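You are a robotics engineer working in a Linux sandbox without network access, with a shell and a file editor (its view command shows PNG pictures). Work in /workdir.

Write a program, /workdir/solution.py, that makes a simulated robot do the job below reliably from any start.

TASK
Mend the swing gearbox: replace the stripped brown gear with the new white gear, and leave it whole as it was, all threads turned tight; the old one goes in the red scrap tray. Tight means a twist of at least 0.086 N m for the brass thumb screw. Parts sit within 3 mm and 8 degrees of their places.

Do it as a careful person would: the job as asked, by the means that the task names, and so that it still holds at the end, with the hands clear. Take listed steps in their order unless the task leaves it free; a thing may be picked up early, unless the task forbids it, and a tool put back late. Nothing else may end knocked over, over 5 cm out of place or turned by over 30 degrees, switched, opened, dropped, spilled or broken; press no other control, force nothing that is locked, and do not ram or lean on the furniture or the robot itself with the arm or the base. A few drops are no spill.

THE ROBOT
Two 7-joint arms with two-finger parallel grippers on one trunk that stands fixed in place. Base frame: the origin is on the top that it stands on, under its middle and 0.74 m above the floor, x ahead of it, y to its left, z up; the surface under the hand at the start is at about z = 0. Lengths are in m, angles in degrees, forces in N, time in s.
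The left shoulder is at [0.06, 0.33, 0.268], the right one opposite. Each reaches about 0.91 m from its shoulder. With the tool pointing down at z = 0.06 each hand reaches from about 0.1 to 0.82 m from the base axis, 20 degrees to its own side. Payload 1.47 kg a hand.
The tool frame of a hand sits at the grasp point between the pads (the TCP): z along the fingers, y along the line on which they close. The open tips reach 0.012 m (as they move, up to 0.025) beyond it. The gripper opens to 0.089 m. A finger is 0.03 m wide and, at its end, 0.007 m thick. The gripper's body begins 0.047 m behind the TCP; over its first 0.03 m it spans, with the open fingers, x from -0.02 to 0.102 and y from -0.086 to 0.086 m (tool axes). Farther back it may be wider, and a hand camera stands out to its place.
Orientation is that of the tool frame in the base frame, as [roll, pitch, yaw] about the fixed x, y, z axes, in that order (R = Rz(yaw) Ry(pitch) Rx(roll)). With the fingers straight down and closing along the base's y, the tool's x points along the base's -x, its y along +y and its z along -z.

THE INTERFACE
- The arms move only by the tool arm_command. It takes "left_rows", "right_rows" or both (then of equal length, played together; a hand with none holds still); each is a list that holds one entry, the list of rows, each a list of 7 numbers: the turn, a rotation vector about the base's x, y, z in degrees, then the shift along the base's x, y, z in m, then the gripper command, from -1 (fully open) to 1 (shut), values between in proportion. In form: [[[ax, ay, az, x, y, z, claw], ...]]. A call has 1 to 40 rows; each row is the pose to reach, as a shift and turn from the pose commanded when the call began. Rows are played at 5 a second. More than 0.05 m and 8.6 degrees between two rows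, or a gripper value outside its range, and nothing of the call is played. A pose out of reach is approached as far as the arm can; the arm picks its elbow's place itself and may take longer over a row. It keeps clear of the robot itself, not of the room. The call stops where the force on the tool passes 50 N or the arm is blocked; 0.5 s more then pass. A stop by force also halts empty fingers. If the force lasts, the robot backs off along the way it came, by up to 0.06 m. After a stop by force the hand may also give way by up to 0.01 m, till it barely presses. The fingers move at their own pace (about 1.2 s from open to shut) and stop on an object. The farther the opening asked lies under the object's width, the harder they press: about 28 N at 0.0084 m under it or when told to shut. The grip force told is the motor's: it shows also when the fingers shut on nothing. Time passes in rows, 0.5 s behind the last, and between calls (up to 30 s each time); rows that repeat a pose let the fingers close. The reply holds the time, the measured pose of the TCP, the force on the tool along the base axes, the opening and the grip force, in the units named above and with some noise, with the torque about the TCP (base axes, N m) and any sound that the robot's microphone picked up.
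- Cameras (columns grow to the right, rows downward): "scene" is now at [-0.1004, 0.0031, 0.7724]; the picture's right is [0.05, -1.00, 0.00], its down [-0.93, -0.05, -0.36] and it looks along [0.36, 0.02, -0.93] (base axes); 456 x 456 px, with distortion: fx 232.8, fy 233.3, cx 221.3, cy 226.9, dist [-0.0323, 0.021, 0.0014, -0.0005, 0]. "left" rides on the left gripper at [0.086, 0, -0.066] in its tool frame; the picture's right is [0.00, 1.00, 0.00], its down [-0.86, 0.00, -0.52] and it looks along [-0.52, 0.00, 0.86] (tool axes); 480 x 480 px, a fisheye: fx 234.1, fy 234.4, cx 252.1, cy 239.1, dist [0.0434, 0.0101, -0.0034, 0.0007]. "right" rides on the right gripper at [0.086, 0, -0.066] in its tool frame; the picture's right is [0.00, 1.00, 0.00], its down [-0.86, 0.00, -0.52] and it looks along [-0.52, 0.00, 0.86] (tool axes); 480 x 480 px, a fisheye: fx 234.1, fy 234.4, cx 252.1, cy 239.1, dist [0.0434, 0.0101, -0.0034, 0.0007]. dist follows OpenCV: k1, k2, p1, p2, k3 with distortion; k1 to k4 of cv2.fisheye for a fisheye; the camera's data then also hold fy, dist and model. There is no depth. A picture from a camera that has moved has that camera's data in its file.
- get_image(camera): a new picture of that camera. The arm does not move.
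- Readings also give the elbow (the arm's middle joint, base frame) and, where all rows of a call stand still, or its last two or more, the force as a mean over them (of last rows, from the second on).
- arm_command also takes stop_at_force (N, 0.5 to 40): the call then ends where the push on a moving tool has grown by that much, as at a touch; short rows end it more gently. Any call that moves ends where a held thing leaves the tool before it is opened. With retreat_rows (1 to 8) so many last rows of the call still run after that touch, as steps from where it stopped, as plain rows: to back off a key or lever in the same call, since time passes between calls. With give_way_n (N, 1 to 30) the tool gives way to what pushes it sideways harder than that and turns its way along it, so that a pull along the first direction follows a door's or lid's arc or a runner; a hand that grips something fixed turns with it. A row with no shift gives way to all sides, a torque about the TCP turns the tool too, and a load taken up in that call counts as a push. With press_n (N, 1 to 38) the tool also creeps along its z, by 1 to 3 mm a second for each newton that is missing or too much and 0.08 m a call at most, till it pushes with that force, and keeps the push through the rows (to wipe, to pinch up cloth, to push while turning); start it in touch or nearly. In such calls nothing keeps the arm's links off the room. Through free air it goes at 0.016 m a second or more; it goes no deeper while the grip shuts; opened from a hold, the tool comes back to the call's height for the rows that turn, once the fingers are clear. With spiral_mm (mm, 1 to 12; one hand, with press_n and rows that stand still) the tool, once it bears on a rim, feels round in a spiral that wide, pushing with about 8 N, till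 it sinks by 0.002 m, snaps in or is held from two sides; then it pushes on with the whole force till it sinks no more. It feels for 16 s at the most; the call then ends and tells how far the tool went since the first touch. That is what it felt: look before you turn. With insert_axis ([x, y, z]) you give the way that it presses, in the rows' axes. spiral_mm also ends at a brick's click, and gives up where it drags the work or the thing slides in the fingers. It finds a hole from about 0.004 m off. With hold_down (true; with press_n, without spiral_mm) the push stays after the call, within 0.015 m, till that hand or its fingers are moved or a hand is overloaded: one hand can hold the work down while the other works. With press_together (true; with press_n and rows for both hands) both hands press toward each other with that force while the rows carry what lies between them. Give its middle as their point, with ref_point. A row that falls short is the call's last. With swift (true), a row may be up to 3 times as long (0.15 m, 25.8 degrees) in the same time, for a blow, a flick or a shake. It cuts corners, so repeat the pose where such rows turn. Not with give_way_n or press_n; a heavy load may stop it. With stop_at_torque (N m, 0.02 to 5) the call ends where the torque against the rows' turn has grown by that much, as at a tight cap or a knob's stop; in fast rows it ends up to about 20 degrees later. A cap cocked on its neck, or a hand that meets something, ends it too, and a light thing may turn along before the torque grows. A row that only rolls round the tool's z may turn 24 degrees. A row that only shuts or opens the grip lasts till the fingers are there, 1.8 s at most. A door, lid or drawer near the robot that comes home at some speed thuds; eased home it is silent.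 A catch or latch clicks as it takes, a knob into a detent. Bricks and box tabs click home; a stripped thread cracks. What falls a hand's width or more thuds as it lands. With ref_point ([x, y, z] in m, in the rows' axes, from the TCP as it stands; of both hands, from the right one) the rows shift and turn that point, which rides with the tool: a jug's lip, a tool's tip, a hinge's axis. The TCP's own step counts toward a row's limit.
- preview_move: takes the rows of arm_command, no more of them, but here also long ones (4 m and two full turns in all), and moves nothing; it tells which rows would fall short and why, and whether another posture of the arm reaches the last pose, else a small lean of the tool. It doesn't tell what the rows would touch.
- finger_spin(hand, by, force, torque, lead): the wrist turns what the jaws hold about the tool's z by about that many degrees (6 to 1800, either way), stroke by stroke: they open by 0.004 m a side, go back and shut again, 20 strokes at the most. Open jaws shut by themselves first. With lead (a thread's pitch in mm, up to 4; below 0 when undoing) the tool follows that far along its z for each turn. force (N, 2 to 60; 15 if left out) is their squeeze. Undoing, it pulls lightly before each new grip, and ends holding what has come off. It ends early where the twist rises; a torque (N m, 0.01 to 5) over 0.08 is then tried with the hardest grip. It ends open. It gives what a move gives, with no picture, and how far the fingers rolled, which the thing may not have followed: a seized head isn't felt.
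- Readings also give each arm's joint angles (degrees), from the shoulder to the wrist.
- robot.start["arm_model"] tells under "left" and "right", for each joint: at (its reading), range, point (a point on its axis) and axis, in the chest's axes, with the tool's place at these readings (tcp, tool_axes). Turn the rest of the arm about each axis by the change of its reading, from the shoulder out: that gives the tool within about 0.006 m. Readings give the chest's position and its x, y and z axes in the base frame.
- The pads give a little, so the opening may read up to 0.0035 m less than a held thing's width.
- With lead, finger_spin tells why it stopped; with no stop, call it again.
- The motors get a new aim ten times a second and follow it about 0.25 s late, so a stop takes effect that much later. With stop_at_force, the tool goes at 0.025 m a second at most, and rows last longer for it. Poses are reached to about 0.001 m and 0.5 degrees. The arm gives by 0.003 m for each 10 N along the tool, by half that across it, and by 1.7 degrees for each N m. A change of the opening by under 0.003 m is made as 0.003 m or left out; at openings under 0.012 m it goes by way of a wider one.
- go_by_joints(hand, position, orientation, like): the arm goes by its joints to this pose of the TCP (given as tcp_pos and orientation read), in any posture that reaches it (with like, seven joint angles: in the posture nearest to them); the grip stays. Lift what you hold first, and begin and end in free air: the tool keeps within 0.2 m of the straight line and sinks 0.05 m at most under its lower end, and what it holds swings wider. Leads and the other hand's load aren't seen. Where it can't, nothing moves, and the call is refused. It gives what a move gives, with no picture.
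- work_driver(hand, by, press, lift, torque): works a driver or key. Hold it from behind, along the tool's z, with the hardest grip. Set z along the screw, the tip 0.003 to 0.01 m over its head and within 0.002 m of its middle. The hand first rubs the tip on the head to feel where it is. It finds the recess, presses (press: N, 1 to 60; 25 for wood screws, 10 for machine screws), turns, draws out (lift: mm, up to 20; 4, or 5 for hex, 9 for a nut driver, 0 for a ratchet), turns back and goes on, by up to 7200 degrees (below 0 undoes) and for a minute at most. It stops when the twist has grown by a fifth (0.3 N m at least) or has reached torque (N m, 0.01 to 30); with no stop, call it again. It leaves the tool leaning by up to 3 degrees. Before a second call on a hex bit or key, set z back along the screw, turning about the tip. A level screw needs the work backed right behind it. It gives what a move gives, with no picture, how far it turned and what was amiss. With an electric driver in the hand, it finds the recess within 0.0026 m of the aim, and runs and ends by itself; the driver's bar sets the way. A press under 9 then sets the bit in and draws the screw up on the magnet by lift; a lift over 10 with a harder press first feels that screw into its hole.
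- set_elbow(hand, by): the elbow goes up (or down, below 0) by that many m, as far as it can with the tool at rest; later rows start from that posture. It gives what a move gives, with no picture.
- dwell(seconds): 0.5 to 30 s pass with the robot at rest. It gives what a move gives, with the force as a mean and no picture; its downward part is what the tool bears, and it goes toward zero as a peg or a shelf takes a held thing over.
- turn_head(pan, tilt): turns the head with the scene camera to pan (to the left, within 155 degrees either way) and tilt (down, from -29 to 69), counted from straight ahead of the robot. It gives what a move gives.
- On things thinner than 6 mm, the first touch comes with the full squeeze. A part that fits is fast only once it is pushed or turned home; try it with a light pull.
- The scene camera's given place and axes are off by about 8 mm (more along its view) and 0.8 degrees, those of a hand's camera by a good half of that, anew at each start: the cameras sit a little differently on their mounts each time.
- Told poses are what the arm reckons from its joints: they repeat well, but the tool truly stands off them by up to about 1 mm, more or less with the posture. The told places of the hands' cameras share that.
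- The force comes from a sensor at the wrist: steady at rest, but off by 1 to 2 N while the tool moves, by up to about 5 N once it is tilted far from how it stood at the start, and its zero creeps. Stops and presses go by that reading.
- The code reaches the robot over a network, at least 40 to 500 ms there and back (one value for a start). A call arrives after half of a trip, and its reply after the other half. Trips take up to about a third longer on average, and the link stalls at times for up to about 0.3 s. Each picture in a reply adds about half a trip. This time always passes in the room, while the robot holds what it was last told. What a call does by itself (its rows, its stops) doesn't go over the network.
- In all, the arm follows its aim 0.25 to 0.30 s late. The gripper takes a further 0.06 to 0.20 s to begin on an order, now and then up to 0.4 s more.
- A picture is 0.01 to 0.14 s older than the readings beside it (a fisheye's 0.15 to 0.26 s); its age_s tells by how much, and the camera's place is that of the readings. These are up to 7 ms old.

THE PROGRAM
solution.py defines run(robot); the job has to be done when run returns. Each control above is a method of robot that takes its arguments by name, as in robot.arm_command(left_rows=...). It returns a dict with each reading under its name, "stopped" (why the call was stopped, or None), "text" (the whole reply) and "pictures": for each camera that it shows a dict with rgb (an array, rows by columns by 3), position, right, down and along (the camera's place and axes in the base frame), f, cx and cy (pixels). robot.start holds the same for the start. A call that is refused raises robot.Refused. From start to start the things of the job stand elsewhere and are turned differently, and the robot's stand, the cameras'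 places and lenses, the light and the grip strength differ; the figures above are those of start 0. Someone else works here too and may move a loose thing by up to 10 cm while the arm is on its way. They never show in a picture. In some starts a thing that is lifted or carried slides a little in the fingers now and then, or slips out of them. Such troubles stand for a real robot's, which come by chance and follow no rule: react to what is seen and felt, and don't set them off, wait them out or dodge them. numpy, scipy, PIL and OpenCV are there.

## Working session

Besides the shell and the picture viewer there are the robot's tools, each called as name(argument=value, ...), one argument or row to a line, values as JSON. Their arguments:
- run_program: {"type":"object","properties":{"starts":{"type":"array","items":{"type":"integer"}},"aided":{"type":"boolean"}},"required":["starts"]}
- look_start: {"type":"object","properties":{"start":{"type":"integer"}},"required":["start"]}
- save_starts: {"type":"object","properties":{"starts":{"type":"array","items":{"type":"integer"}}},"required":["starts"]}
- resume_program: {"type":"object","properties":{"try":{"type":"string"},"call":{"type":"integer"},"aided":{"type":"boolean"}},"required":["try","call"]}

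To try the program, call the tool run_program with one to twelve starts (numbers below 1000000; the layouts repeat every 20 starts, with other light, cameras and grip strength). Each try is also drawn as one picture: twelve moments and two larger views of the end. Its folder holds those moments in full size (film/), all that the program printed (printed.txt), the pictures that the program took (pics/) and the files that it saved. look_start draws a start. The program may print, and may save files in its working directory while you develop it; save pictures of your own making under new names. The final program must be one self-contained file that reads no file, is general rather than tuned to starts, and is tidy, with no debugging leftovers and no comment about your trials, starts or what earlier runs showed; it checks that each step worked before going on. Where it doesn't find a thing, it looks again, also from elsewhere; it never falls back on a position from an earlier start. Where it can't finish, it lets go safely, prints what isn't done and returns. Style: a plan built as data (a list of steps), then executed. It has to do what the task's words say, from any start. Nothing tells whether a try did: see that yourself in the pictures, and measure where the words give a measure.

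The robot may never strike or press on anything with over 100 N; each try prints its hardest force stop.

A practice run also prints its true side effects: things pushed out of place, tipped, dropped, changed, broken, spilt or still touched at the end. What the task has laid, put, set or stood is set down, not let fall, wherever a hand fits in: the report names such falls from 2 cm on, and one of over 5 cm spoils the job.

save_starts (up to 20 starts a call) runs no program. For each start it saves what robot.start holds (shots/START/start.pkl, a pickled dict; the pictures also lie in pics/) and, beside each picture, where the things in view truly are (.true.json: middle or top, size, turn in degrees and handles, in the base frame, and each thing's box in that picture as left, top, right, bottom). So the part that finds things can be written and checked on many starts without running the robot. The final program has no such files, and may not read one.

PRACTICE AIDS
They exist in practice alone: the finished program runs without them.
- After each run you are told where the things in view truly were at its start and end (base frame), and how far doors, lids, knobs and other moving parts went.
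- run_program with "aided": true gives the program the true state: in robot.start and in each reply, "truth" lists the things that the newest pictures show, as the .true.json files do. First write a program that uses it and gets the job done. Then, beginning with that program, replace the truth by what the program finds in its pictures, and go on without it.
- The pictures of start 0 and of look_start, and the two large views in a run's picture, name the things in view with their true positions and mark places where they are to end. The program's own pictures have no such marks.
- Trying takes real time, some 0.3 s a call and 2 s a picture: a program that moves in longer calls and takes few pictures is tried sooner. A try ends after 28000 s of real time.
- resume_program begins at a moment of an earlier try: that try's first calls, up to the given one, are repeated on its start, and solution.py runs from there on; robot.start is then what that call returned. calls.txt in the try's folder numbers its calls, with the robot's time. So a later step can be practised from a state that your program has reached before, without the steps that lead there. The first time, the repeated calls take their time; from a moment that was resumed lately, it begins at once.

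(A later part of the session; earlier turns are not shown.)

View /workdir/runs/012_start0/film.png

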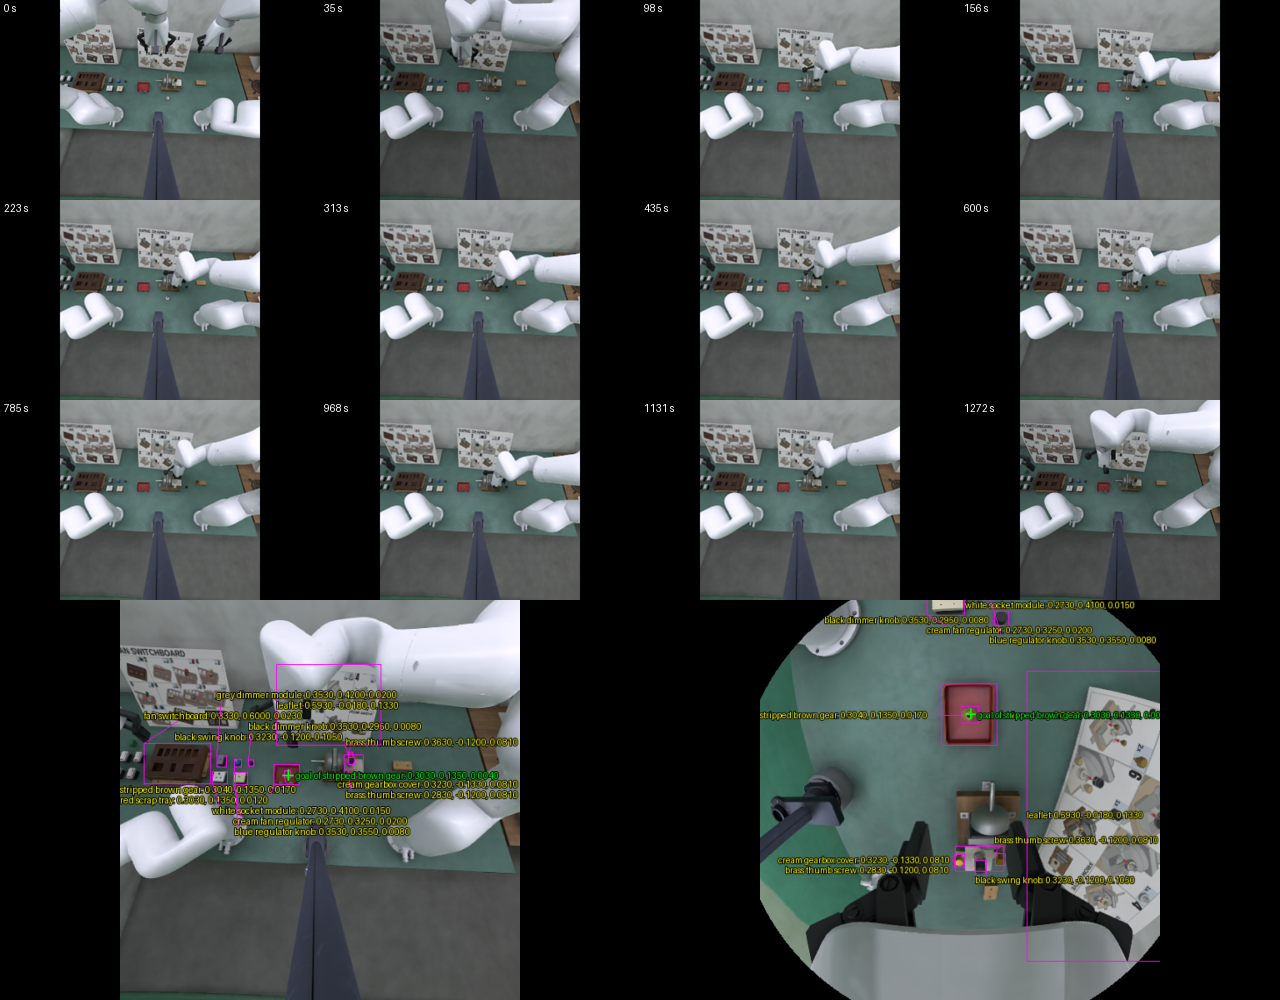

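```bash
cd /workdir; wc -l src/*.py; cat src/00_head.py src/10_shapes.py src/15_things.py
```

```text
   98 src/00_head.py
  116 src/10_shapes.py
  120 src/15_things.py
  211 src/20_view.py
  256 src/30_bench.py
  141 src/40_arm.py
  231 src/50_planner.py
  377 src/60_mender.py
   41 src/70_plan.py
 1591 total
"""Mend the swing gearbox: swap the stripped brown gear for the new white one.

The right arm does the job. Its hand camera finds every thing by laying the outline of a
simple solid model on the edges in the picture. Lengths are in m, angles in degrees and
poses are 4 x 4 matrices in the robot's base frame.
"""
from contextlib import suppress
from dataclasses import dataclass
from functools import cached_property, lru_cache
from itertools import product, takewhile

import cv2
import numpy as np
from scipy import ndimage
from scipy.spatial.transform import Rotation


class Trouble(Exception):
    """A step could not be done."""


class Mishap(Trouble):
    """Something went wrong that another try may put right."""


# ---------------------------------------------------------------------------- poses

def shift(x=0.0, y=0.0, z=0.0):
    pose = np.eye(4)
    pose[:3, 3] = x, y, z
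    return pose


def turn(x=0.0, y=0.0, z=0.0):
    """The pose that turns by this rotation vector."""
    pose = np.eye(4)
    pose[:3, :3] = cv2.Rodrigues(np.radians([x, y, z]))[0]
    return pose


def inverse(pose):
    return np.linalg.inv(pose)


def carried(pose, points):
    """Points of a frame, given in the frame that the pose is counted in."""
    return np.asarray(points, float) @ pose[:3, :3].T + pose[:3, 3]


def turn_between(a, b):
    """The rotation vector, about the base's axes, that leads from pose a to pose b."""
    return Rotation.from_matrix(b[:3, :3] @ a[:3, :3].T).as_rotvec(degrees=True)


def heading(pose):
    """Where the pose's x axis points, seen from above."""
    return float(np.degrees(np.arctan2(pose[1, 0], pose[0, 0])))


def lean(pose):
    """The angle between the pose's z axis and straight up."""
    return float(np.degrees(np.arccos(np.clip(pose[2, 2], -1, 1))))


def apart(a, b):
    """The distance between two poses, seen from above."""
    return float(np.linalg.norm(a[:2, 3] - b[:2, 3]))


def wrapped(angle):
    return (angle + 180.0) % 360.0 - 180.0


def tool(stance):
    """The tool's pose for a stance (x, y, z, yaw, tilt).

    The fingers point down and the camera rides behind them, facing yaw. A tilt above 0 lowers the camera.
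    """
    return shift(*stance[:3]) @ turn(z=stance[3]) @ turn(y=180.0 - stance[4])


def raised(stance, by):
    return stance + np.array([0, 0, by, 0, 0])


def facing(stance, yaw):
    return np.array([*stance[:3], yaw, stance[4]])


def between(a, b, step, angle=7.5):
    """Even steps from stance a, which is left out, to stance b."""
    count = max(1, int(np.ceil(max(np.linalg.norm((b - a)[:3]) / step, np.linalg.norm((b - a)[3:]) / angle))))
    return [a + (b - a) * (index + 1) / count for index in range(count)]


def ramp(value, low, high):
    return np.clip((value - low) / (high - low), 0, 1)


# ---------------------------------------------------------------------------- solid models

@dataclass
class Cylinder:
    radius: float
    low: float
    high: float
    x: float = 0.0
    y: float = 0.0

    def depth(self, points):
        """How deep the points lie inside; below 0 outside."""
        across = self.radius - np.hypot(points[:, 0] - self.x, points[:, 1] - self.y)
        return np.minimum(across, np.minimum(points[:, 2] - self.low, self.high - points[:, 2]))

    def entry(self, eye, rays, trim):
        """How far along each ray it is met; infinite where it is missed."""
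        offset = eye[:2] - (self.x, self.y)
        square = rays[:, 0] ** 2 + rays[:, 1] ** 2 + 1e-12
        middle = -(rays[:, :2] @ offset) / square
        half = middle ** 2 - (offset @ offset - (self.radius - trim) ** 2) / square
        ends = (np.array([[self.low + trim], [self.high - trim]]) - eye[2]) / (rays[:, 2] + 1e-12)
        first = np.maximum(middle - np.sqrt(np.abs(half)), ends.min(0))
        last = np.minimum(middle + np.sqrt(np.abs(half)), ends.max(0))
        return np.where((half > 0) & (first < last) & (last > 0), first, np.inf)

    def edges(self):
        return [circle(self.radius, z, self.x, self.y) for z in (self.low, self.high)]

    def flanks(self, eye):
        """The two lines along which its side turns out of sight."""
        offset = eye[:2] - (self.x, self.y)
        reach = np.linalg.norm(offset)
        if reach <= self.radius:
            return []
        angles = np.arctan2(offset[1], offset[0]) + np.arccos(self.radius / reach) * np.array([-1, 1])
        feet = np.c_[self.x + self.radius * np.cos(angles), self.y + self.radius * np.sin(angles)]
        return [line([*foot, self.low], [*foot, self.high]) for foot in feet]


@dataclass
class Box:
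    low: tuple
    high: tuple

    def depth(self, points):
        return np.minimum(points - self.low, self.high - points).min(1)

    def entry(self, eye, rays, trim):
        ends = (np.array([np.add(self.low, trim), np.subtract(self.high, trim)]) - eye)[:, None] / (rays + 1e-12)
        first, last = ends.min(0).max(1), ends.max(0).min(1)
        return np.where((first < last) & (last > 0), first, np.inf)

    def edges(self):
        corners = np.array([[x, y, z] for x, y, z in np.ndindex(2, 2, 2)])
        places = np.where(corners, self.high, self.low)
        return [line(places[i], places[j]) for i in range(8) for j in range(i)
                if np.abs(corners[i] - corners[j]).sum() == 1]

    def flanks(self, eye):
        return []


def circle(radius, z, x=0.0, y=0.0):
    """Points on a level circle, each followed by the circle's direction there."""
    angles = np.linspace(0, 2 * np.pi, int(np.clip(radius * 4000, 14, 48)), endpoint=False)
    cos, sin, flat = np.cos(angles), np.sin(angles), np.zeros_like(angles)
    return np.c_[x + radius * cos, y + radius * sin, z + flat, -sin, cos, flat]


def line(a, b):
    """Points on a line, each followed by its direction."""
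    way = np.subtract(b, a)
    length = np.linalg.norm(way)
    count = int(length / 0.002)
    shares = (np.arange(count)[:, None] + 0.5) / max(count, 1)
    return np.c_[a + shares * way, np.tile(way / length, (count, 1))]


class Shape:
    """A body made of cylinders and boxes, with the rims of its holes as marks."""

    def __init__(self, solids, marks=()):
        self.solids = solids
        edges = [self._outer(edge, solid) for solid in solids for edge in solid.edges()]
        self.edges = np.vstack([*edges, *marks])

    def _outer(self, edge, owner):
        for solid in self.solids:
            if solid is not owner:
                edge = edge[solid.depth(edge[:, :3]) < -1e-4]
        return edge

    def outline(self, eye):
        """All lines that may show as edges from the eye, hidden or not."""
        return np.vstack([self.edges, *(flank for solid in self.solids for flank in solid.flanks(eye))])

    def entry(self, pose, rays, trim=0.0):
        """How far along rays from the origin the body at this pose is met."""
        eye, rays = inverse(pose)[:3, 3], rays @ pose[:3, :3]
        return np.min([solid.entry(eye, rays, trim) for solid in self.solids], axis=0)

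    def depth(self, pose, points):
        """How deep the points lie inside the body at this pose; below 0 outside."""
        points = carried(inverse(pose), points)
        return np.max([solid.depth(points) for solid in self.solids], axis=0)

    def points(self, pose):
        return carried(pose, self.edges[:, :3])


def gap_between(a, b):
    """The room between two bodies, each a shape with its pose; below 0 where they overlap."""
    return -max(a[0].depth(a[1], b[0].points(b[1])).max(), b[0].depth(b[1], a[0].points(a[1])).max())


# ---------------------------------------------------------------------------- the hand and the things

WIDEST = 0.089
SHOULDER = np.array([0.06, -0.33, 0.268])
OWN_BODY = Shape([Cylinder(0.06, 0, 0.32, *SHOULDER[:2]), Cylinder(0.045, 0, 0.5)])


def tip_reach(opening):
    """How far the fingertips stand beyond the TCP at this opening."""
    return float(np.interp(opening, [0, 0.012, 0.026, 0.035, 0.05, WIDEST], [0.0245, 0.0253, 0.0253, 0.0246, 0.023, 0.0124]))


@lru_cache(maxsize=None)
def _hand_shape(opening, whole):
    tip, gap = tip_reach(opening), opening / 2
    solids = [Box((-0.02, -0.06, -0.09), (0.032, 0.06, -0.043))]
    for inner, outer, end in ((0, 0.0075, tip), (0.004, 0.02, tip - 0.02), (0.004, 0.044, tip - 0.042)):
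        solids += [Box((-0.015, gap + inner, -0.06), (0.015, gap + outer, end)),
                   Box((-0.015, -gap - outer, -0.06), (0.015, -gap - inner, end))]
    if whole:
        solids += [Box((0, -0.028, -0.11), (0.102, 0.028, -0.047)), Cylinder(0.056, -0.17, -0.077), Cylinder(0.06, -0.26, -0.17)]
    return Shape(solids)


def hand_shape(opening, whole=False):
    """The hand in the tool frame: the whole of it, or only what its own camera sees."""
    return _hand_shape(round(opening, 3), whole)


@dataclass
class Hold:
    """A round section of a part for the pads: its middle on the axis, its width, and how far the tips reach past."""
    height: float
    width: float
    depth: float

    @property
    def opening(self):
        return self.width + 0.01


@dataclass
class Kind:
    """What a thing is like. Its frame stands at the foot of its axis, z up."""
    shape: Shape
    colour: str
    height: float
    radius: float
    rests: tuple = (0,)        # the leans at which it stays lying
    holds: tuple = ()          # the first is the one for fitting it
    round: bool = True
    rights_itself: float = 0   # let go at up to this lean, it comes to stand

    def resting(self, lean_angle, azimuth=0.0):
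        """Its pose on the ground, with the middle of its axis over the origin and its top leaning to azimuth."""
        pose = turn(z=azimuth) @ turn(y=lean_angle) @ shift(z=-self.height / 2)
        lift = self.height / 2 if lean_angle % 180 == 0 else -self.shape.points(pose)[:, 2].min()
        return shift(z=lift) @ pose

    def middle(self, pose):
        return carried(pose, [0, 0, self.height / 2])


def gear_kind(colour, hub):
    shape = Shape([Cylinder(0.0127, 0.0002, 0.0096), Cylinder(hub / 2, 0.0096, 0.026)],
                  [circle(0.0034, 0.026), circle(0.0034, 0.0002)])
    return Kind(shape, colour, 0.026, 0.014, (0, 90, 109, 180), (Hold(0.021, hub, 0.0045), Hold(0.005, 0.025, 0.004)),
                rights_itself=25)


EAR = 0.04           # from the shaft to each screw
PITCH = 0.0008
THREAD_TURNS = 5.6
BLOCK_HOLE = 0.022   # from the screw block's middle to each hole

NEW_GEAR = gear_kind("pale", 0.014)
OLD_GEAR = gear_kind("brown", 0.0133)
KNOB = Kind(Shape([Cylinder(0.0098, 0.0012, 0.0196)], [circle(0.0034, 0.0012)]),
            "dark", 0.02, 0.012, (0, 90, 180), (Hold(0.01, 0.0198, 0.008),), rights_itself=20)
SCREW = Kind(Shape([Cylinder(0.002, 0.001, 0.0082), Cylinder(0.0049, 0.0082, 0.0164), Cylinder(0.0087, 0.0164, 0.0278)]),
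             "brass", 0.028, 0.012, (0, 67, 180), (Hold(0.022, 0.018, 0.0055),))
COVER = Kind(Shape([Box((-0.028, -0.0503, 0), (0.028, 0.0237, 0.003)), Box((-0.0482, -0.009, 0), (0.0482, 0.009, 0.003)),
                    Cylinder(0.012, 0.003, 0.017)],
                   [circle(0.0033, 0.017), circle(0.0026, 0.003, -EAR), circle(0.0026, 0.003, EAR)]),
             "pale", 0.017, 0.045, holds=(Hold(0.01, 0.0235, 0.0053),), round=False)
BLOCK = Kind(Shape([Box((-0.04, -0.02, 0), (0.04, 0.02, 0.018))],
                   [circle(0.0027, 0.018, -BLOCK_HOLE), circle(0.0027, 0.018, BLOCK_HOLE)]),
             "wood", 0.018, 0.035, round=False)
TRAY = Kind(Shape([Box((-0.05, -0.04, 0), (0.05, 0.04, 0.024))]), "red", 0.024, 0.05, round=False)
TRAY_WALLS = Shape([Box((-0.05, -0.04, 0), (0.05, 0.04, 0.004)),
                    Box((-0.05, -0.04, 0), (-0.046, 0.04, 0.024)), Box((0.046, -0.04, 0), (0.05, 0.04, 0.024)),
                    Box((-0.05, -0.04, 0), (0.05, -0.036, 0.024)), Box((-0.05, 0.036, 0), (0.05, 0.04, 0.024))])

# The gearbox's frame stands on the bench under the long shaft, x along the screws, y toward the motor.
STAND = Shape([Box((-0.045, -0.0448, 0), (0.0797, 0.1053, 0.022)), Box((-0.0216, 0.055, 0.022), (0.0586, 0.069, 0.1006))])
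WORKS = Shape([Box((-0.028, -0.05, 0.022), (0.028, 0.024, 0.055)), Cylinder(0.003, 0.055, 0.106),
               Box((-0.028, -0.05, 0.055), (0.028, -0.047, 0.0715)), Box((-0.028, 0.021, 0.055), (0.028, 0.024, 0.0715)),
               Box((-0.048, -0.008, 0.055), (-0.025, 0.008, 0.0715)), Box((0.025, -0.008, 0.055), (0.048, 0.008, 0.0715)),
               Box((-0.028, -0.05, 0.055), (-0.025, 0.024, 0.0715)), Box((0.025, -0.05, 0.055), (0.028, 0.024, 0.0715)),
               Box((-0.004, 0.025, 0.022), (0.041, 0.036, 0.082)), Box((-0.014, 0.036, 0.022), (0.051, 0.098, 0.094)),
               Box((0.015, 0.098, 0.057), (0.022, 0.16, 0.065))])
SHAFT_TOP = 0.106
COVER_TOP = 0.075


@dataclass(eq=False)
class Thing:
    name: str
    kind: Kind
    seat: np.ndarray = None    # its place in the gearbox's frame
    rise: float = 0.0          # how far above that it stands till it is pressed or screwed home
    pose: np.ndarray = None    # where it was last known to be
    nest: str = "loose"        # "seat", "block", "hand" or "loose"
    firm: bool = False         # pressed on or screwed in

    @property
    def body(self):
        return (TRAY_WALLS if self.kind is TRAY else self.kind.shape), self.pose
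```

```bash
cd /workdir; cat src/20_view.py src/30_bench.py
```

```text
# ---------------------------------------------------------------------------- pictures

CELL = 0.002
CORNER = np.array([0.0, -0.64])
GRID = CORNER + CELL * np.stack(np.meshgrid(np.arange(360), np.arange(560), indexing="ij"), axis=-1)
GRID_HEIGHT = 0.01


def cells(points):
    """The index of the bench's grid under each point."""
    index = np.rint((np.asarray(points)[..., :2] - CORNER) / CELL).astype(int)
    return tuple(np.moveaxis(np.clip(index, 0, np.subtract(GRID.shape[:2], 1)), -1, 0))


def level(xy, z):
    return np.concatenate([xy, np.full((*xy.shape[:-1], 1), z)], axis=-1)


def camera_pose(picture):
    pose = shift(*picture["position"])
    pose[:3, :3] = Rotation.from_matrix(np.c_[picture["right"], picture["down"], picture["along"]]).as_matrix()
    return pose


def sample(image, pixels):
    pixels = pixels.astype(np.float32)
    return cv2.remap(image, pixels[..., 0], pixels[..., 1], cv2.INTER_LINEAR)


class View:
    """A picture of the hand's fisheye camera.

    The mount is where the camera is meant to sit on the tool; the error is how far it sits off that.
    """

    def __init__(self, picture, opening, mount, error):
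        self.rgb = cv2.GaussianBlur(picture["rgb"].astype(np.float32), (0, 0), 0.7)
        self.focal = np.array([picture["f"], picture["fy"]])
        self.centre = np.array([picture["cx"], picture["cy"]])
        self.lens = np.asarray(picture["dist"], float)
        self.told = camera_pose(picture)
        self.tool = self.told @ inverse(mount)
        self.hand = hand_shape(opening)
        self.correct(error)

    def correct(self, error):
        self.camera = self.told @ error
        self.to_camera = inverse(self.camera)

    def _bent(self, angle):
        return angle * np.polyval([*self.lens[::-1], 1.0], angle ** 2)

    def pixels(self, points):
        """The pixels of points that are given in the camera's frame."""
        aside = np.maximum(np.linalg.norm(points[..., :2], axis=-1, keepdims=True), 1e-9)
        angle = np.minimum(np.arctan2(aside, points[..., 2:]), 1.6)
        return self.centre + self.focal * points[..., :2] * self._bent(angle) / aside

    def project(self, points):
        return self.pixels(carried(self.to_camera, points))

    def shows(self, points, hand_margin=0.0):
        """Which of these points of the camera's frame lie well within the picture and clear of the hand."""
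        pixels = self.pixels(points)
        shown = np.all((pixels > 5) & (pixels < np.subtract(self.rgb.shape[1::-1], 6)), axis=-1)
        shown &= np.linalg.norm((pixels - self.centre) / self.focal, axis=-1) < 1.08
        shown[shown] = self.hand.entry(self.to_camera @ self.tool, points[shown], -hand_margin) > 1
        return shown

    @cached_property
    def shown(self):
        """Which cells of the bench's grid the picture shows."""
        return self.shows(carried(self.to_camera, level(GRID, GRID_HEIGHT)), 0.002)

    @cached_property
    def colours(self):
        """For each colour, how well each pixel fits it. Colours are judged against the green of the mat."""
        tones = np.log(self.rgb + 2)
        near = self.shown & (np.abs(GRID[..., 0] - 0.27) < 0.17) & (np.abs(GRID[..., 1] + 0.05) < 0.45)
        bench = sample(tones, self.project(level(GRID, GRID_HEIGHT)))[near if near.sum() > 500 else self.shown]
        green = bench[:, 1] - bench[:, 0]
        tones = tones - np.median(bench[np.abs(green - np.percentile(green, 88)) < 0.06], axis=0)
        light, red, yellow = tones.mean(-1), tones[..., 0] - tones[..., 1], tones[..., 1] - tones[..., 2]
        mat = 1 - ramp(np.hypot(red, yellow), 0.07, 0.15)
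        grey = (1 - mat) * ramp(red, 0.42, 0.34) * ramp(np.abs(yellow), 0.24, 0.16)
        return {
            "mat": mat * ramp(light, -1.3, -1.0),
            "pale": grey * ramp(light, -0.75, -0.25),
            "dark": np.maximum(grey * ramp(light, -0.05, -0.3), ramp(light, -0.8, -1.1) * ramp(yellow, 0.3, 0.2)),
            "brass": ramp(yellow, 0.42, 0.58) * ramp(red, 0.8, 0.7),
            "wood": ramp(red, 0.28, 0.36) * ramp(red, 0.62, 0.54) * ramp(yellow, 0.12, 0.2) * ramp(yellow, 0.6, 0.5),
            "brown": ramp(red, 0.4, 0.5) * ramp(yellow, 0.28, 0.42),
            "red": ramp(red, 0.6, 0.85) * ramp(yellow, 0.45, 0.3),
        }

    def top(self, colour, z=GRID_HEIGHT):
        """How well the picture fits a colour over the bench's grid, taken at height z."""
        return sample(self.colours[colour], self.project(level(GRID, z))) * self.shown

    def contour(self, scene, around=()):
        """For each body of a scene in the camera's frame: its edge points in sight, with their directions."""
        blockers = [*scene, *((shape, self.to_camera @ pose) for shape, pose in around)]
        found = []
        for shape, pose in scene:
            outline = shape.outline(inverse(pose)[:3, 3])
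            points = carried(pose, outline[:, :3])
            seen = self.shows(points, 0.0005)
            for other, other_pose in blockers:
                seen &= other.entry(other_pose, points, 0.00005) > 1
            found.append(outline[seen])
        return found

    def normals(self, outline, pose):
        """The pixels of outline points, and the picture's direction across the outline at each."""
        pixels = self.pixels(carried(pose, outline[:, :3]))
        along = self.pixels(carried(pose, outline[:, :3] + 1e-4 * outline[:, 3:])) - pixels
        along /= np.maximum(np.linalg.norm(along, axis=1, keepdims=True), 1e-9)
        return pixels, along[:, ::-1] * (1, -1)

    def contrast(self, pixels, normals, offsets):
        """The change of colour per pixel across each outline point, at these offsets from it."""
        def colours(at):
            spots = pixels[:, None] + normals[:, None] * at[None, :, None]
            beside = normals[:, None, ::-1] * (0.8, -0.8)
            return sample(self.rgb, spots + beside) + sample(self.rgb, spots - beside)
        return np.linalg.norm(colours(offsets + 0.6) - colours(offsets - 0.6), axis=-1) / 2.4


@dataclass
class Fit:
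    values: np.ndarray
    support: float = 0.0   # the share of the outline that lies on an edge
    count: int = 0         # the number of outline points in sight


def nearest_edges(view, pixels, normals, reach):
    """For each outline point: the offset of the likeliest edge within about reach pixels, and its weight."""
    offsets = np.arange(-2 * reach - 1, 2 * reach + 1.01, 0.5)
    contrast = view.contrast(pixels, normals, offsets)
    before, here, after = contrast[:, :-2], contrast[:, 1:-1], contrast[:, 2:]
    merit = np.where((here > before) & (here >= after), here / (here + 12), 0.0)
    merit *= np.exp(-0.5 * (offsets[1:-1] / reach) ** 2)
    best = np.arange(len(pixels)), merit.argmax(1)
    fine = 0.25 * (after - before)[best] / np.maximum((2 * here - before - after)[best], 1e-6)
    weight = np.where(merit[best] > 0, ramp(here[best], 2, 9), 0.0)
    return offsets[1:-1][best[1]] + np.clip(fine, -0.25, 0.25), weight


def fit_outline(views, scene, start, spread, reaches=(3, 2, 1.5, 1, 1), around=()):
    """Moves the values from start till the outlines of scene(values, view) lie on the views' edges.

    The scene is a list of shapes with their poses in the camera's frame. Spread tells how far each
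    value may be off. The bodies around, given in the base frame, only hide things.
    """
    start, spread = np.array(start, float), np.array(spread, float)
    fit = Fit(start)
    for reach in reaches:
        slopes, gaps, weights = [], [], []
        for view in views:
            bodies = scene(fit.values, view)
            nudged = [scene(fit.values + 0.01 * step, view) for step in np.diag(spread)]
            for index, outline in enumerate(view.contour(bodies, around)):
                if len(outline):
                    pixels, normals = view.normals(outline, bodies[index][1])
                    moves = [view.pixels(carried(other[index][1], outline[:, :3])) - pixels for other in nudged]
                    gap, weight = nearest_edges(view, pixels, normals, reach)
                    slopes.append(100 * np.sum(np.array(moves) * normals, axis=-1).T)
                    gaps.append(gap)
                    weights.append(weight)
        if not gaps:
            return Fit(fit.values)
        slope, gap, weight = np.vstack(slopes), np.concatenate(gaps), np.concatenate(weights)
        step = np.zeros(len(start))
        for _ in range(6):
            trust = weight / (1 + ((gap - slope @ step) / (0.5 * reach)) ** 2) ** 2
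            normal = slope.T @ (slope * trust[:, None]) + np.eye(len(start))
            step = np.linalg.solve(normal, slope.T @ (gap * trust) - (fit.values - start) / spread)
        fit = Fit(fit.values + step * spread, float(np.mean(weight * (np.abs(gap - slope @ step) < 0.8))), len(gap))
    return fit


def fit_pose(views, kind, pose, spread, around=(), reaches=(3, 2, 1.5, 1, 1)):
    """Refines a thing's pose: shifts along and turns about the base's axes, within spread. Gives the pose and the fit."""
    middle = shift(*kind.middle(pose))
    rest = inverse(middle) @ pose
    free = np.nonzero(spread)[0]

    def placed(values):
        change = np.zeros(6)
        change[free] = values
        return shift(*change[:3]) @ middle @ turn(*change[3:]) @ rest

    fit = fit_outline(views, lambda values, view: [(kind.shape, view.to_camera @ placed(values))],
                      np.zeros(len(free)), np.array(spread)[free], reaches, around)
    return placed(fit.values), fit



def colour_share(view, kind, pose, around=()):
    """How much of what would show of a thing at this pose has its colour."""
    corners = kind.shape.points(view.to_camera @ pose)
    pairs = np.random.default_rng(0).integers(len(corners), size=(2, 400))
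    points = corners[pairs].mean(0)
    reach = kind.shape.entry(view.to_camera @ pose, points)
    seen = np.isfinite(reach) & view.shows(points)
    for shape, other in around:
        seen &= shape.entry(view.to_camera @ other, points) > reach
    if seen.sum() < 60:
        return 0.0
    return float(sample(view.colours[kind.colour], view.pixels(points[seen])[None]).mean())

# ---------------------------------------------------------------------------- what is known of the bench

LOOK_ALIKE = [{"pale"}, {"brass", "brown"}]


@dataclass
class Sighting:
    merit: float
    pose: np.ndarray
    nest: str = "loose"


class Bench:
    """The things on the bench and the room between them, as the pictures showed them."""

    def __init__(self):
        self.knob = Thing("knob", KNOB, shift(z=0.095), 0.0014)
        self.screws = [Thing(name, SCREW, shift(x, 0, 0.067), PITCH * THREAD_TURNS)
                       for name, x in (("near screw", -EAR), ("far screw", EAR))]
        self.cover = Thing("cover", COVER, shift(z=0.072))
        self.old_gear = Thing("brown gear", OLD_GEAR, shift(z=0.056))
        self.new_gear = Thing("white gear", NEW_GEAR, shift(z=0.056))
        self.block = Thing("screw block", BLOCK)
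        self.tray = Thing("scrap tray", TRAY)
        self.things = [self.knob, *self.screws, self.cover, self.old_gear, self.new_gear, self.block, self.tray]
        self.gearbox = None
        self.clutter = np.zeros(GRID.shape[:2])

    def seat_of(self, part):
        return self.gearbox @ part.seat

    def holes(self):
        """The poses of screws that stand in the block."""
        return [self.block.pose @ shift(side * BLOCK_HOLE, 0, 0.01) for side in (-1, 1)]

    def bodies(self, but=()):
        fixed = [] if self.gearbox is None else [(STAND, self.gearbox), (WORKS, self.gearbox)]
        return fixed + [thing.body for thing in self.things
                        if thing.pose is not None and thing.nest != "hand" and thing not in but]

    def note(self, thing, sighting):
        """Takes in where a thing was seen. Screws that stand in the block go along with it."""
        if thing is self.block and thing.pose is not None:
            if abs(wrapped(heading(sighting.pose) - heading(thing.pose))) > 90:
                sighting.pose = sighting.pose @ turn(z=180)
            for screw in self.screws:
                if screw.nest == "block":
                    screw.pose = sighting.pose @ inverse(thing.pose) @ screw.pose
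        thing.pose, thing.nest = sighting.pose, sighting.nest

    # -- room

    def map_out(self, views):
        """Marks what these views show as bare mat, and gives everything unknown a height.

        Small things count as 3 cm high. What fills the far side is the leaflet, whose face leans back.
        """
        known = ndimage.binary_dilation(self._footprints(), iterations=8)
        for view in views:
            known |= ndimage.binary_opening(view.top("mat", 0) > 0.6, iterations=2)
        taken = ndimage.binary_opening(~known, iterations=2)
        wide = ndimage.binary_opening(taken, np.ones((35, 35))) & (GRID[..., 0] > 0.3)
        tall = ndimage.binary_dilation(wide, np.ones((3, 3)), iterations=12, mask=taken)
        behind = CELL * np.cumsum(tall, axis=0) * tall
        self.clutter = ndimage.maximum_filter(np.maximum(0.03 * taken, np.minimum(2.8 * behind, 0.275)), size=7)

    def _footprints(self, but=()):
        covered = np.zeros(GRID.shape[:2], np.uint8)
        for shape, pose in self.bodies(but):
            cv2.fillConvexPoly(covered, cv2.convexHull(np.c_[cells(shape.points(pose))[::-1]].astype(np.int32)), 1)
        return covered > 0

    def room(self, bodies, but=()):
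        """The least room that these bodies leave to all that stands on the bench."""
        least = 0.05
        for body in bodies:
            points = body[0].points(body[1])
            under = self.clutter[cells(points)]
            least = min(least, (points[:, 2] - under)[under > 0].min(initial=least))
            low, high = points.min(0) - least, points.max(0) + least
            for other in [*self.bodies(but), (OWN_BODY, np.eye(4))]:
                corners = other[0].points(other[1])
                if np.all(corners.max(0) > low) and np.all(corners.min(0) < high):
                    least = min(least, gap_between(body, other))
        return least

    def bare_spots(self, part):
        """Places on the mat with room for a part, the handiest first."""
        size = np.hypot(*part.kind.shape.edges[:, :2].T).max()
        bare = CELL * ndimage.distance_transform_edt(~self._footprints([part]) & (self.clutter == 0)) - size
        reach = np.linalg.norm(GRID - SHOULDER[:2], axis=-1)
        merit = np.minimum(bare, 0.05) - 0.2 * np.linalg.norm(GRID - self.gearbox[:2, 3], axis=-1)
        merit = np.where(bare > 0.015, merit - 0.5 * np.abs(reach - np.clip(reach, 0.26, 0.45)), -1)
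        spots = []
        while merit.max() > -1 and len(spots) < 6:
            spots.append(GRID.reshape(-1, 2)[merit.argmax()])
            merit[np.linalg.norm(GRID - spots[-1], axis=-1) < 0.05] = -1
        return spots

    def avoid(self, pose):
        """Marks a place where something unknown was felt."""
        near = np.linalg.norm(GRID - pose[:2, 3], axis=-1) < 0.02
        self.clutter[near] = np.maximum(self.clutter[near], 0.03)

    def is_at(self, part, goal):
        middle = part.kind.middle(part.pose)
        if goal == "tray":
            return part.nest == "loose" and TRAY.shape.depth(self.tray.pose, middle[None])[0] > 0.003
        if goal == "mat":
            return part.nest == "loose" and middle[2] < 0.02
        return part.nest == goal

    # -- finding things

    def find_gearbox(self, view):
        """A rough pose: a dark knob between two brass heads, over a pale cover. Gives a merit too."""
        def around(colour, z):
            return cv2.GaussianBlur(view.top(colour, z), (0, 0), 0.004 / CELL)
        brass, dark, pale = around("brass", 0.095), around("dark", 0.115), around("pale", 0.075)
        places = GRID[dark > 0.4]
        best = Sighting(0.0, None)
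        for angle in range(-180, 180, 3) if len(places) else ():
            def at(x, y):
                return cells(places + carried(turn(z=angle), [x, y, 0])[:2])
            merit = dark[at(0, 0)] * brass[at(-EAR, 0)] * brass[at(EAR, 0)] * pale[at(-0.018, -0.04)] * pale[at(0.018, -0.04)]
            if merit.max() > best.merit:
                best = Sighting(float(merit.max()), shift(*places[merit.argmax()]) @ turn(z=angle))
        return best

    def measure_gearbox(self, views):
        """Fits the closed gearbox and the camera's error on its mount to views from several sides."""
        parts = [self.knob, self.cover, *self.screws]

        def error(values):
            return shift(*values[3:6]) @ turn(*values[6:])

        def scene(values, view):
            box = inverse(view.told @ error(values)) @ shift(*values[:2]) @ turn(z=values[2])
            return [(STAND, box), *((part.kind.shape, box @ part.seat) for part in parts)]

        start = [*self.gearbox[:2, 3], heading(self.gearbox), *np.zeros(6)]
        spread = [0.008, 0.008, 4, 0.005, 0.005, 0.005, 0.6, 0.6, 0.6]
        fit = fit_outline(views, scene, start, spread, (14, 12, 10, 8, 6, 4, 3, 2, 1.5, 1, 1), [(WORKS, self.gearbox)])
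        self.set_gearbox(shift(*fit.values[:2]) @ turn(z=fit.values[2]))
        return error(fit.values), fit.support

    def set_gearbox(self, pose):
        self.gearbox = pose
        for part in (self.knob, self.cover, self.old_gear, *self.screws):
            part.pose, part.nest, part.firm = self.seat_of(part), "seat", part.kind in (KNOB, SCREW)

    def find(self, thing, view):
        """The likeliest sighting of a thing in a view, or None."""
        around = self.bodies(but=[thing])
        sightings = [self._in_nest(thing, view, pose, nest, around) for pose, nest in self._nests(thing)]
        for place in self._peaks(thing.kind, view):
            sightings += self._loose(thing, view, place, around)
        sightings = [seen for seen in sightings if seen is not None and seen.merit > 1 and not self._is_other(thing, seen)]
        if thing.pose is not None:
            for seen in sightings:
                seen.merit -= min(apart(seen.pose, thing.pose), 0.3)
        return max(sightings, key=lambda seen: seen.merit, default=None)

    def _nests(self, thing):
        if thing.seat is None:
            return []
        seat = self.seat_of(thing)
        if thing.kind is SCREW:
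            return [(seat, "seat"), (seat @ shift(z=thing.rise), "seat"), *((hole, "block") for hole in self.holes())]
        return [(seat @ turn(z=angle), "seat") for angle in ((0,) if thing.kind.round else range(-24, 25, 4))]

    def _is_other(self, thing, seen):
        """Whether something else is known to be there."""
        middle = thing.kind.middle(seen.pose)
        loose = seen.nest == "loose"
        if loose and thing.pose is not None and self.clutter[cells(middle)] > 0:
            return True
        return any(other is not thing and other.nest != "hand" and other.pose is not None
                   and (other.kind is thing.kind or loose and {other.kind.colour, thing.kind.colour} in LOOK_ALIKE)
                   and other.kind.shape.depth(other.pose, middle[None])[0] > -0.003 for other in self.things)

    def _in_nest(self, thing, view, pose, nest, around):
        if np.linalg.norm(pose[:3, 3] - view.camera[:3, 3]) > 0.3:
            return None
        kind = thing.kind
        spread = (0.002, 0.002, 0, 0, 0, 0) if nest == "block" else (0.0003, 0.0003, 0.002, 0, 0, 0 if kind.round else 3)
        found, fit = fit_pose([view], kind, pose, spread, around, (4, 3, 2, 1.5, 1, 1))
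        share = colour_share(view, kind, found, around)
        if fit.count < 25 or fit.support < 0.35 or share < 0.45 or np.linalg.norm(found[:3, 3] - pose[:3, 3]) > 0.004:
            return None
        if abs(found[2, 3] - pose[2, 3]) < 0.001:
            found[2, 3] = pose[2, 3]
        return Sighting(fit.support + share + 0.3, found, nest)

    @staticmethod
    def _peaks(kind, view):
        """Places of the grid where a patch of the thing's colour and size stands out."""
        colour = view.top(kind.colour)
        size = 0.6 * kind.radius / CELL
        response = cv2.GaussianBlur(colour, (0, 0), size) - cv2.GaussianBlur(colour, (0, 0), 2.5 * size)
        peaks = (response == ndimage.maximum_filter(response, int(3 * size))) & (response > 0.1)
        return GRID[peaks][np.argsort(-response[peaks])[:14]]

    def _loose(self, thing, view, place, around):
        """Sightings near a place of the grid, one for each way in which the thing may rest there."""
        kind, eye = thing.kind, view.camera[:3, 3]
        ray = np.append(place, GRID_HEIGHT) - eye
        ground = 0.0
        if kind.holds:
            reach = min(shape.entry(shift(*-eye) @ pose, ray[None])[0] for shape, pose in around)
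            ground = eye[2] + reach * ray[2] if np.isfinite(reach) else 0.0

        def on_ray(spot, z):
            return eye[:2] + (spot - eye[:2]) * (eye[2] - z) / (eye[2] - GRID_HEIGHT)

        half = int((1.5 * kind.radius + 0.018) / CELL * eye[2] / max(eye[2] - ground, 0.05))
        slack = int((0.4 * kind.radius + 0.006) / CELL)
        steps = CELL * np.arange(-half - slack, half + slack + 1)
        patch = level(place + np.stack(np.meshgrid(steps, steps, indexing="ij"), axis=-1), GRID_HEIGHT)
        shown = view.shows(carried(view.to_camera, patch), 0.001)
        colour, mat = (sample(view.colours[name], view.project(patch)) * shown for name in (kind.colour, "mat"))
        rays = (patch[slack:-slack, slack:-slack] - eye).reshape(-1, 3)
        sightings = []
        for lean_angle in kind.rests:
            if kind is SCREW and lean_angle == 0:
                continue
            trials = []
            for azimuth in (0,) if kind.round and lean_angle % 180 == 0 else range(0, 360, 15):
                rest = shift(z=ground) @ kind.resting(lean_angle, azimuth)
                height = kind.middle(rest)[2]
                inner = np.isfinite(kind.shape.entry(shift(*-eye) @ shift(*on_ray(place, height)) @ rest, rays))
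                inner = inner.reshape(2 * half + 1, -1).astype(np.float32)
                ring = cv2.dilate(inner, np.ones((7, 7))) - inner
                if inner.sum() and ring.sum():
                    match = cv2.matchTemplate(colour, inner / inner.sum() - ring / ring.sum(), cv2.TM_CCORR)
                    i, j = np.unravel_index(match.argmax(), match.shape)
                    on_mat = np.sum(mat[i:i + len(ring), j:j + len(ring)] * ring) / ring.sum()
                    if match[i, j] > 0.3 and (ground > 0 or on_mat > 0.2):
                        spot = on_ray(place + CELL * np.array([i - slack, j - slack]), height)
                        trials.append((float(match[i, j]), shift(*spot) @ rest))
            for match, pose in sorted(trials, key=lambda trial: -trial[0])[:3]:
                spread = (0.003, 0.003, 0, 0, 0, 0 if kind.round and lean_angle % 180 == 0 else 10)
                pose, fit = fit_pose([view], kind, pose, spread, around, (4, 3, 2, 1.5, 1, 1))
                if fit.count >= 20 and fit.support > 0.3:
                    sightings.append(Sighting(match + fit.support, pose))
        return sightings

    def follow(self, thing, view, load):
        """Refines the pose of a thing that lies half hidden under the hand. False if it is no longer there."""
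        around = [*self.bodies(but=[thing]), load]
        pose, fit = fit_pose([view], thing.kind, thing.pose, (0.002, 0.002, 0, 0, 0, 2), around, (5, 4, 3, 2, 1.5, 1, 1))
        if fit.support < 0.3 or apart(pose, thing.pose) > 0.005 or colour_share(view, thing.kind, pose, around) < 0.5:
            return False
        self.note(thing, Sighting(fit.support, pose))
        return True
```

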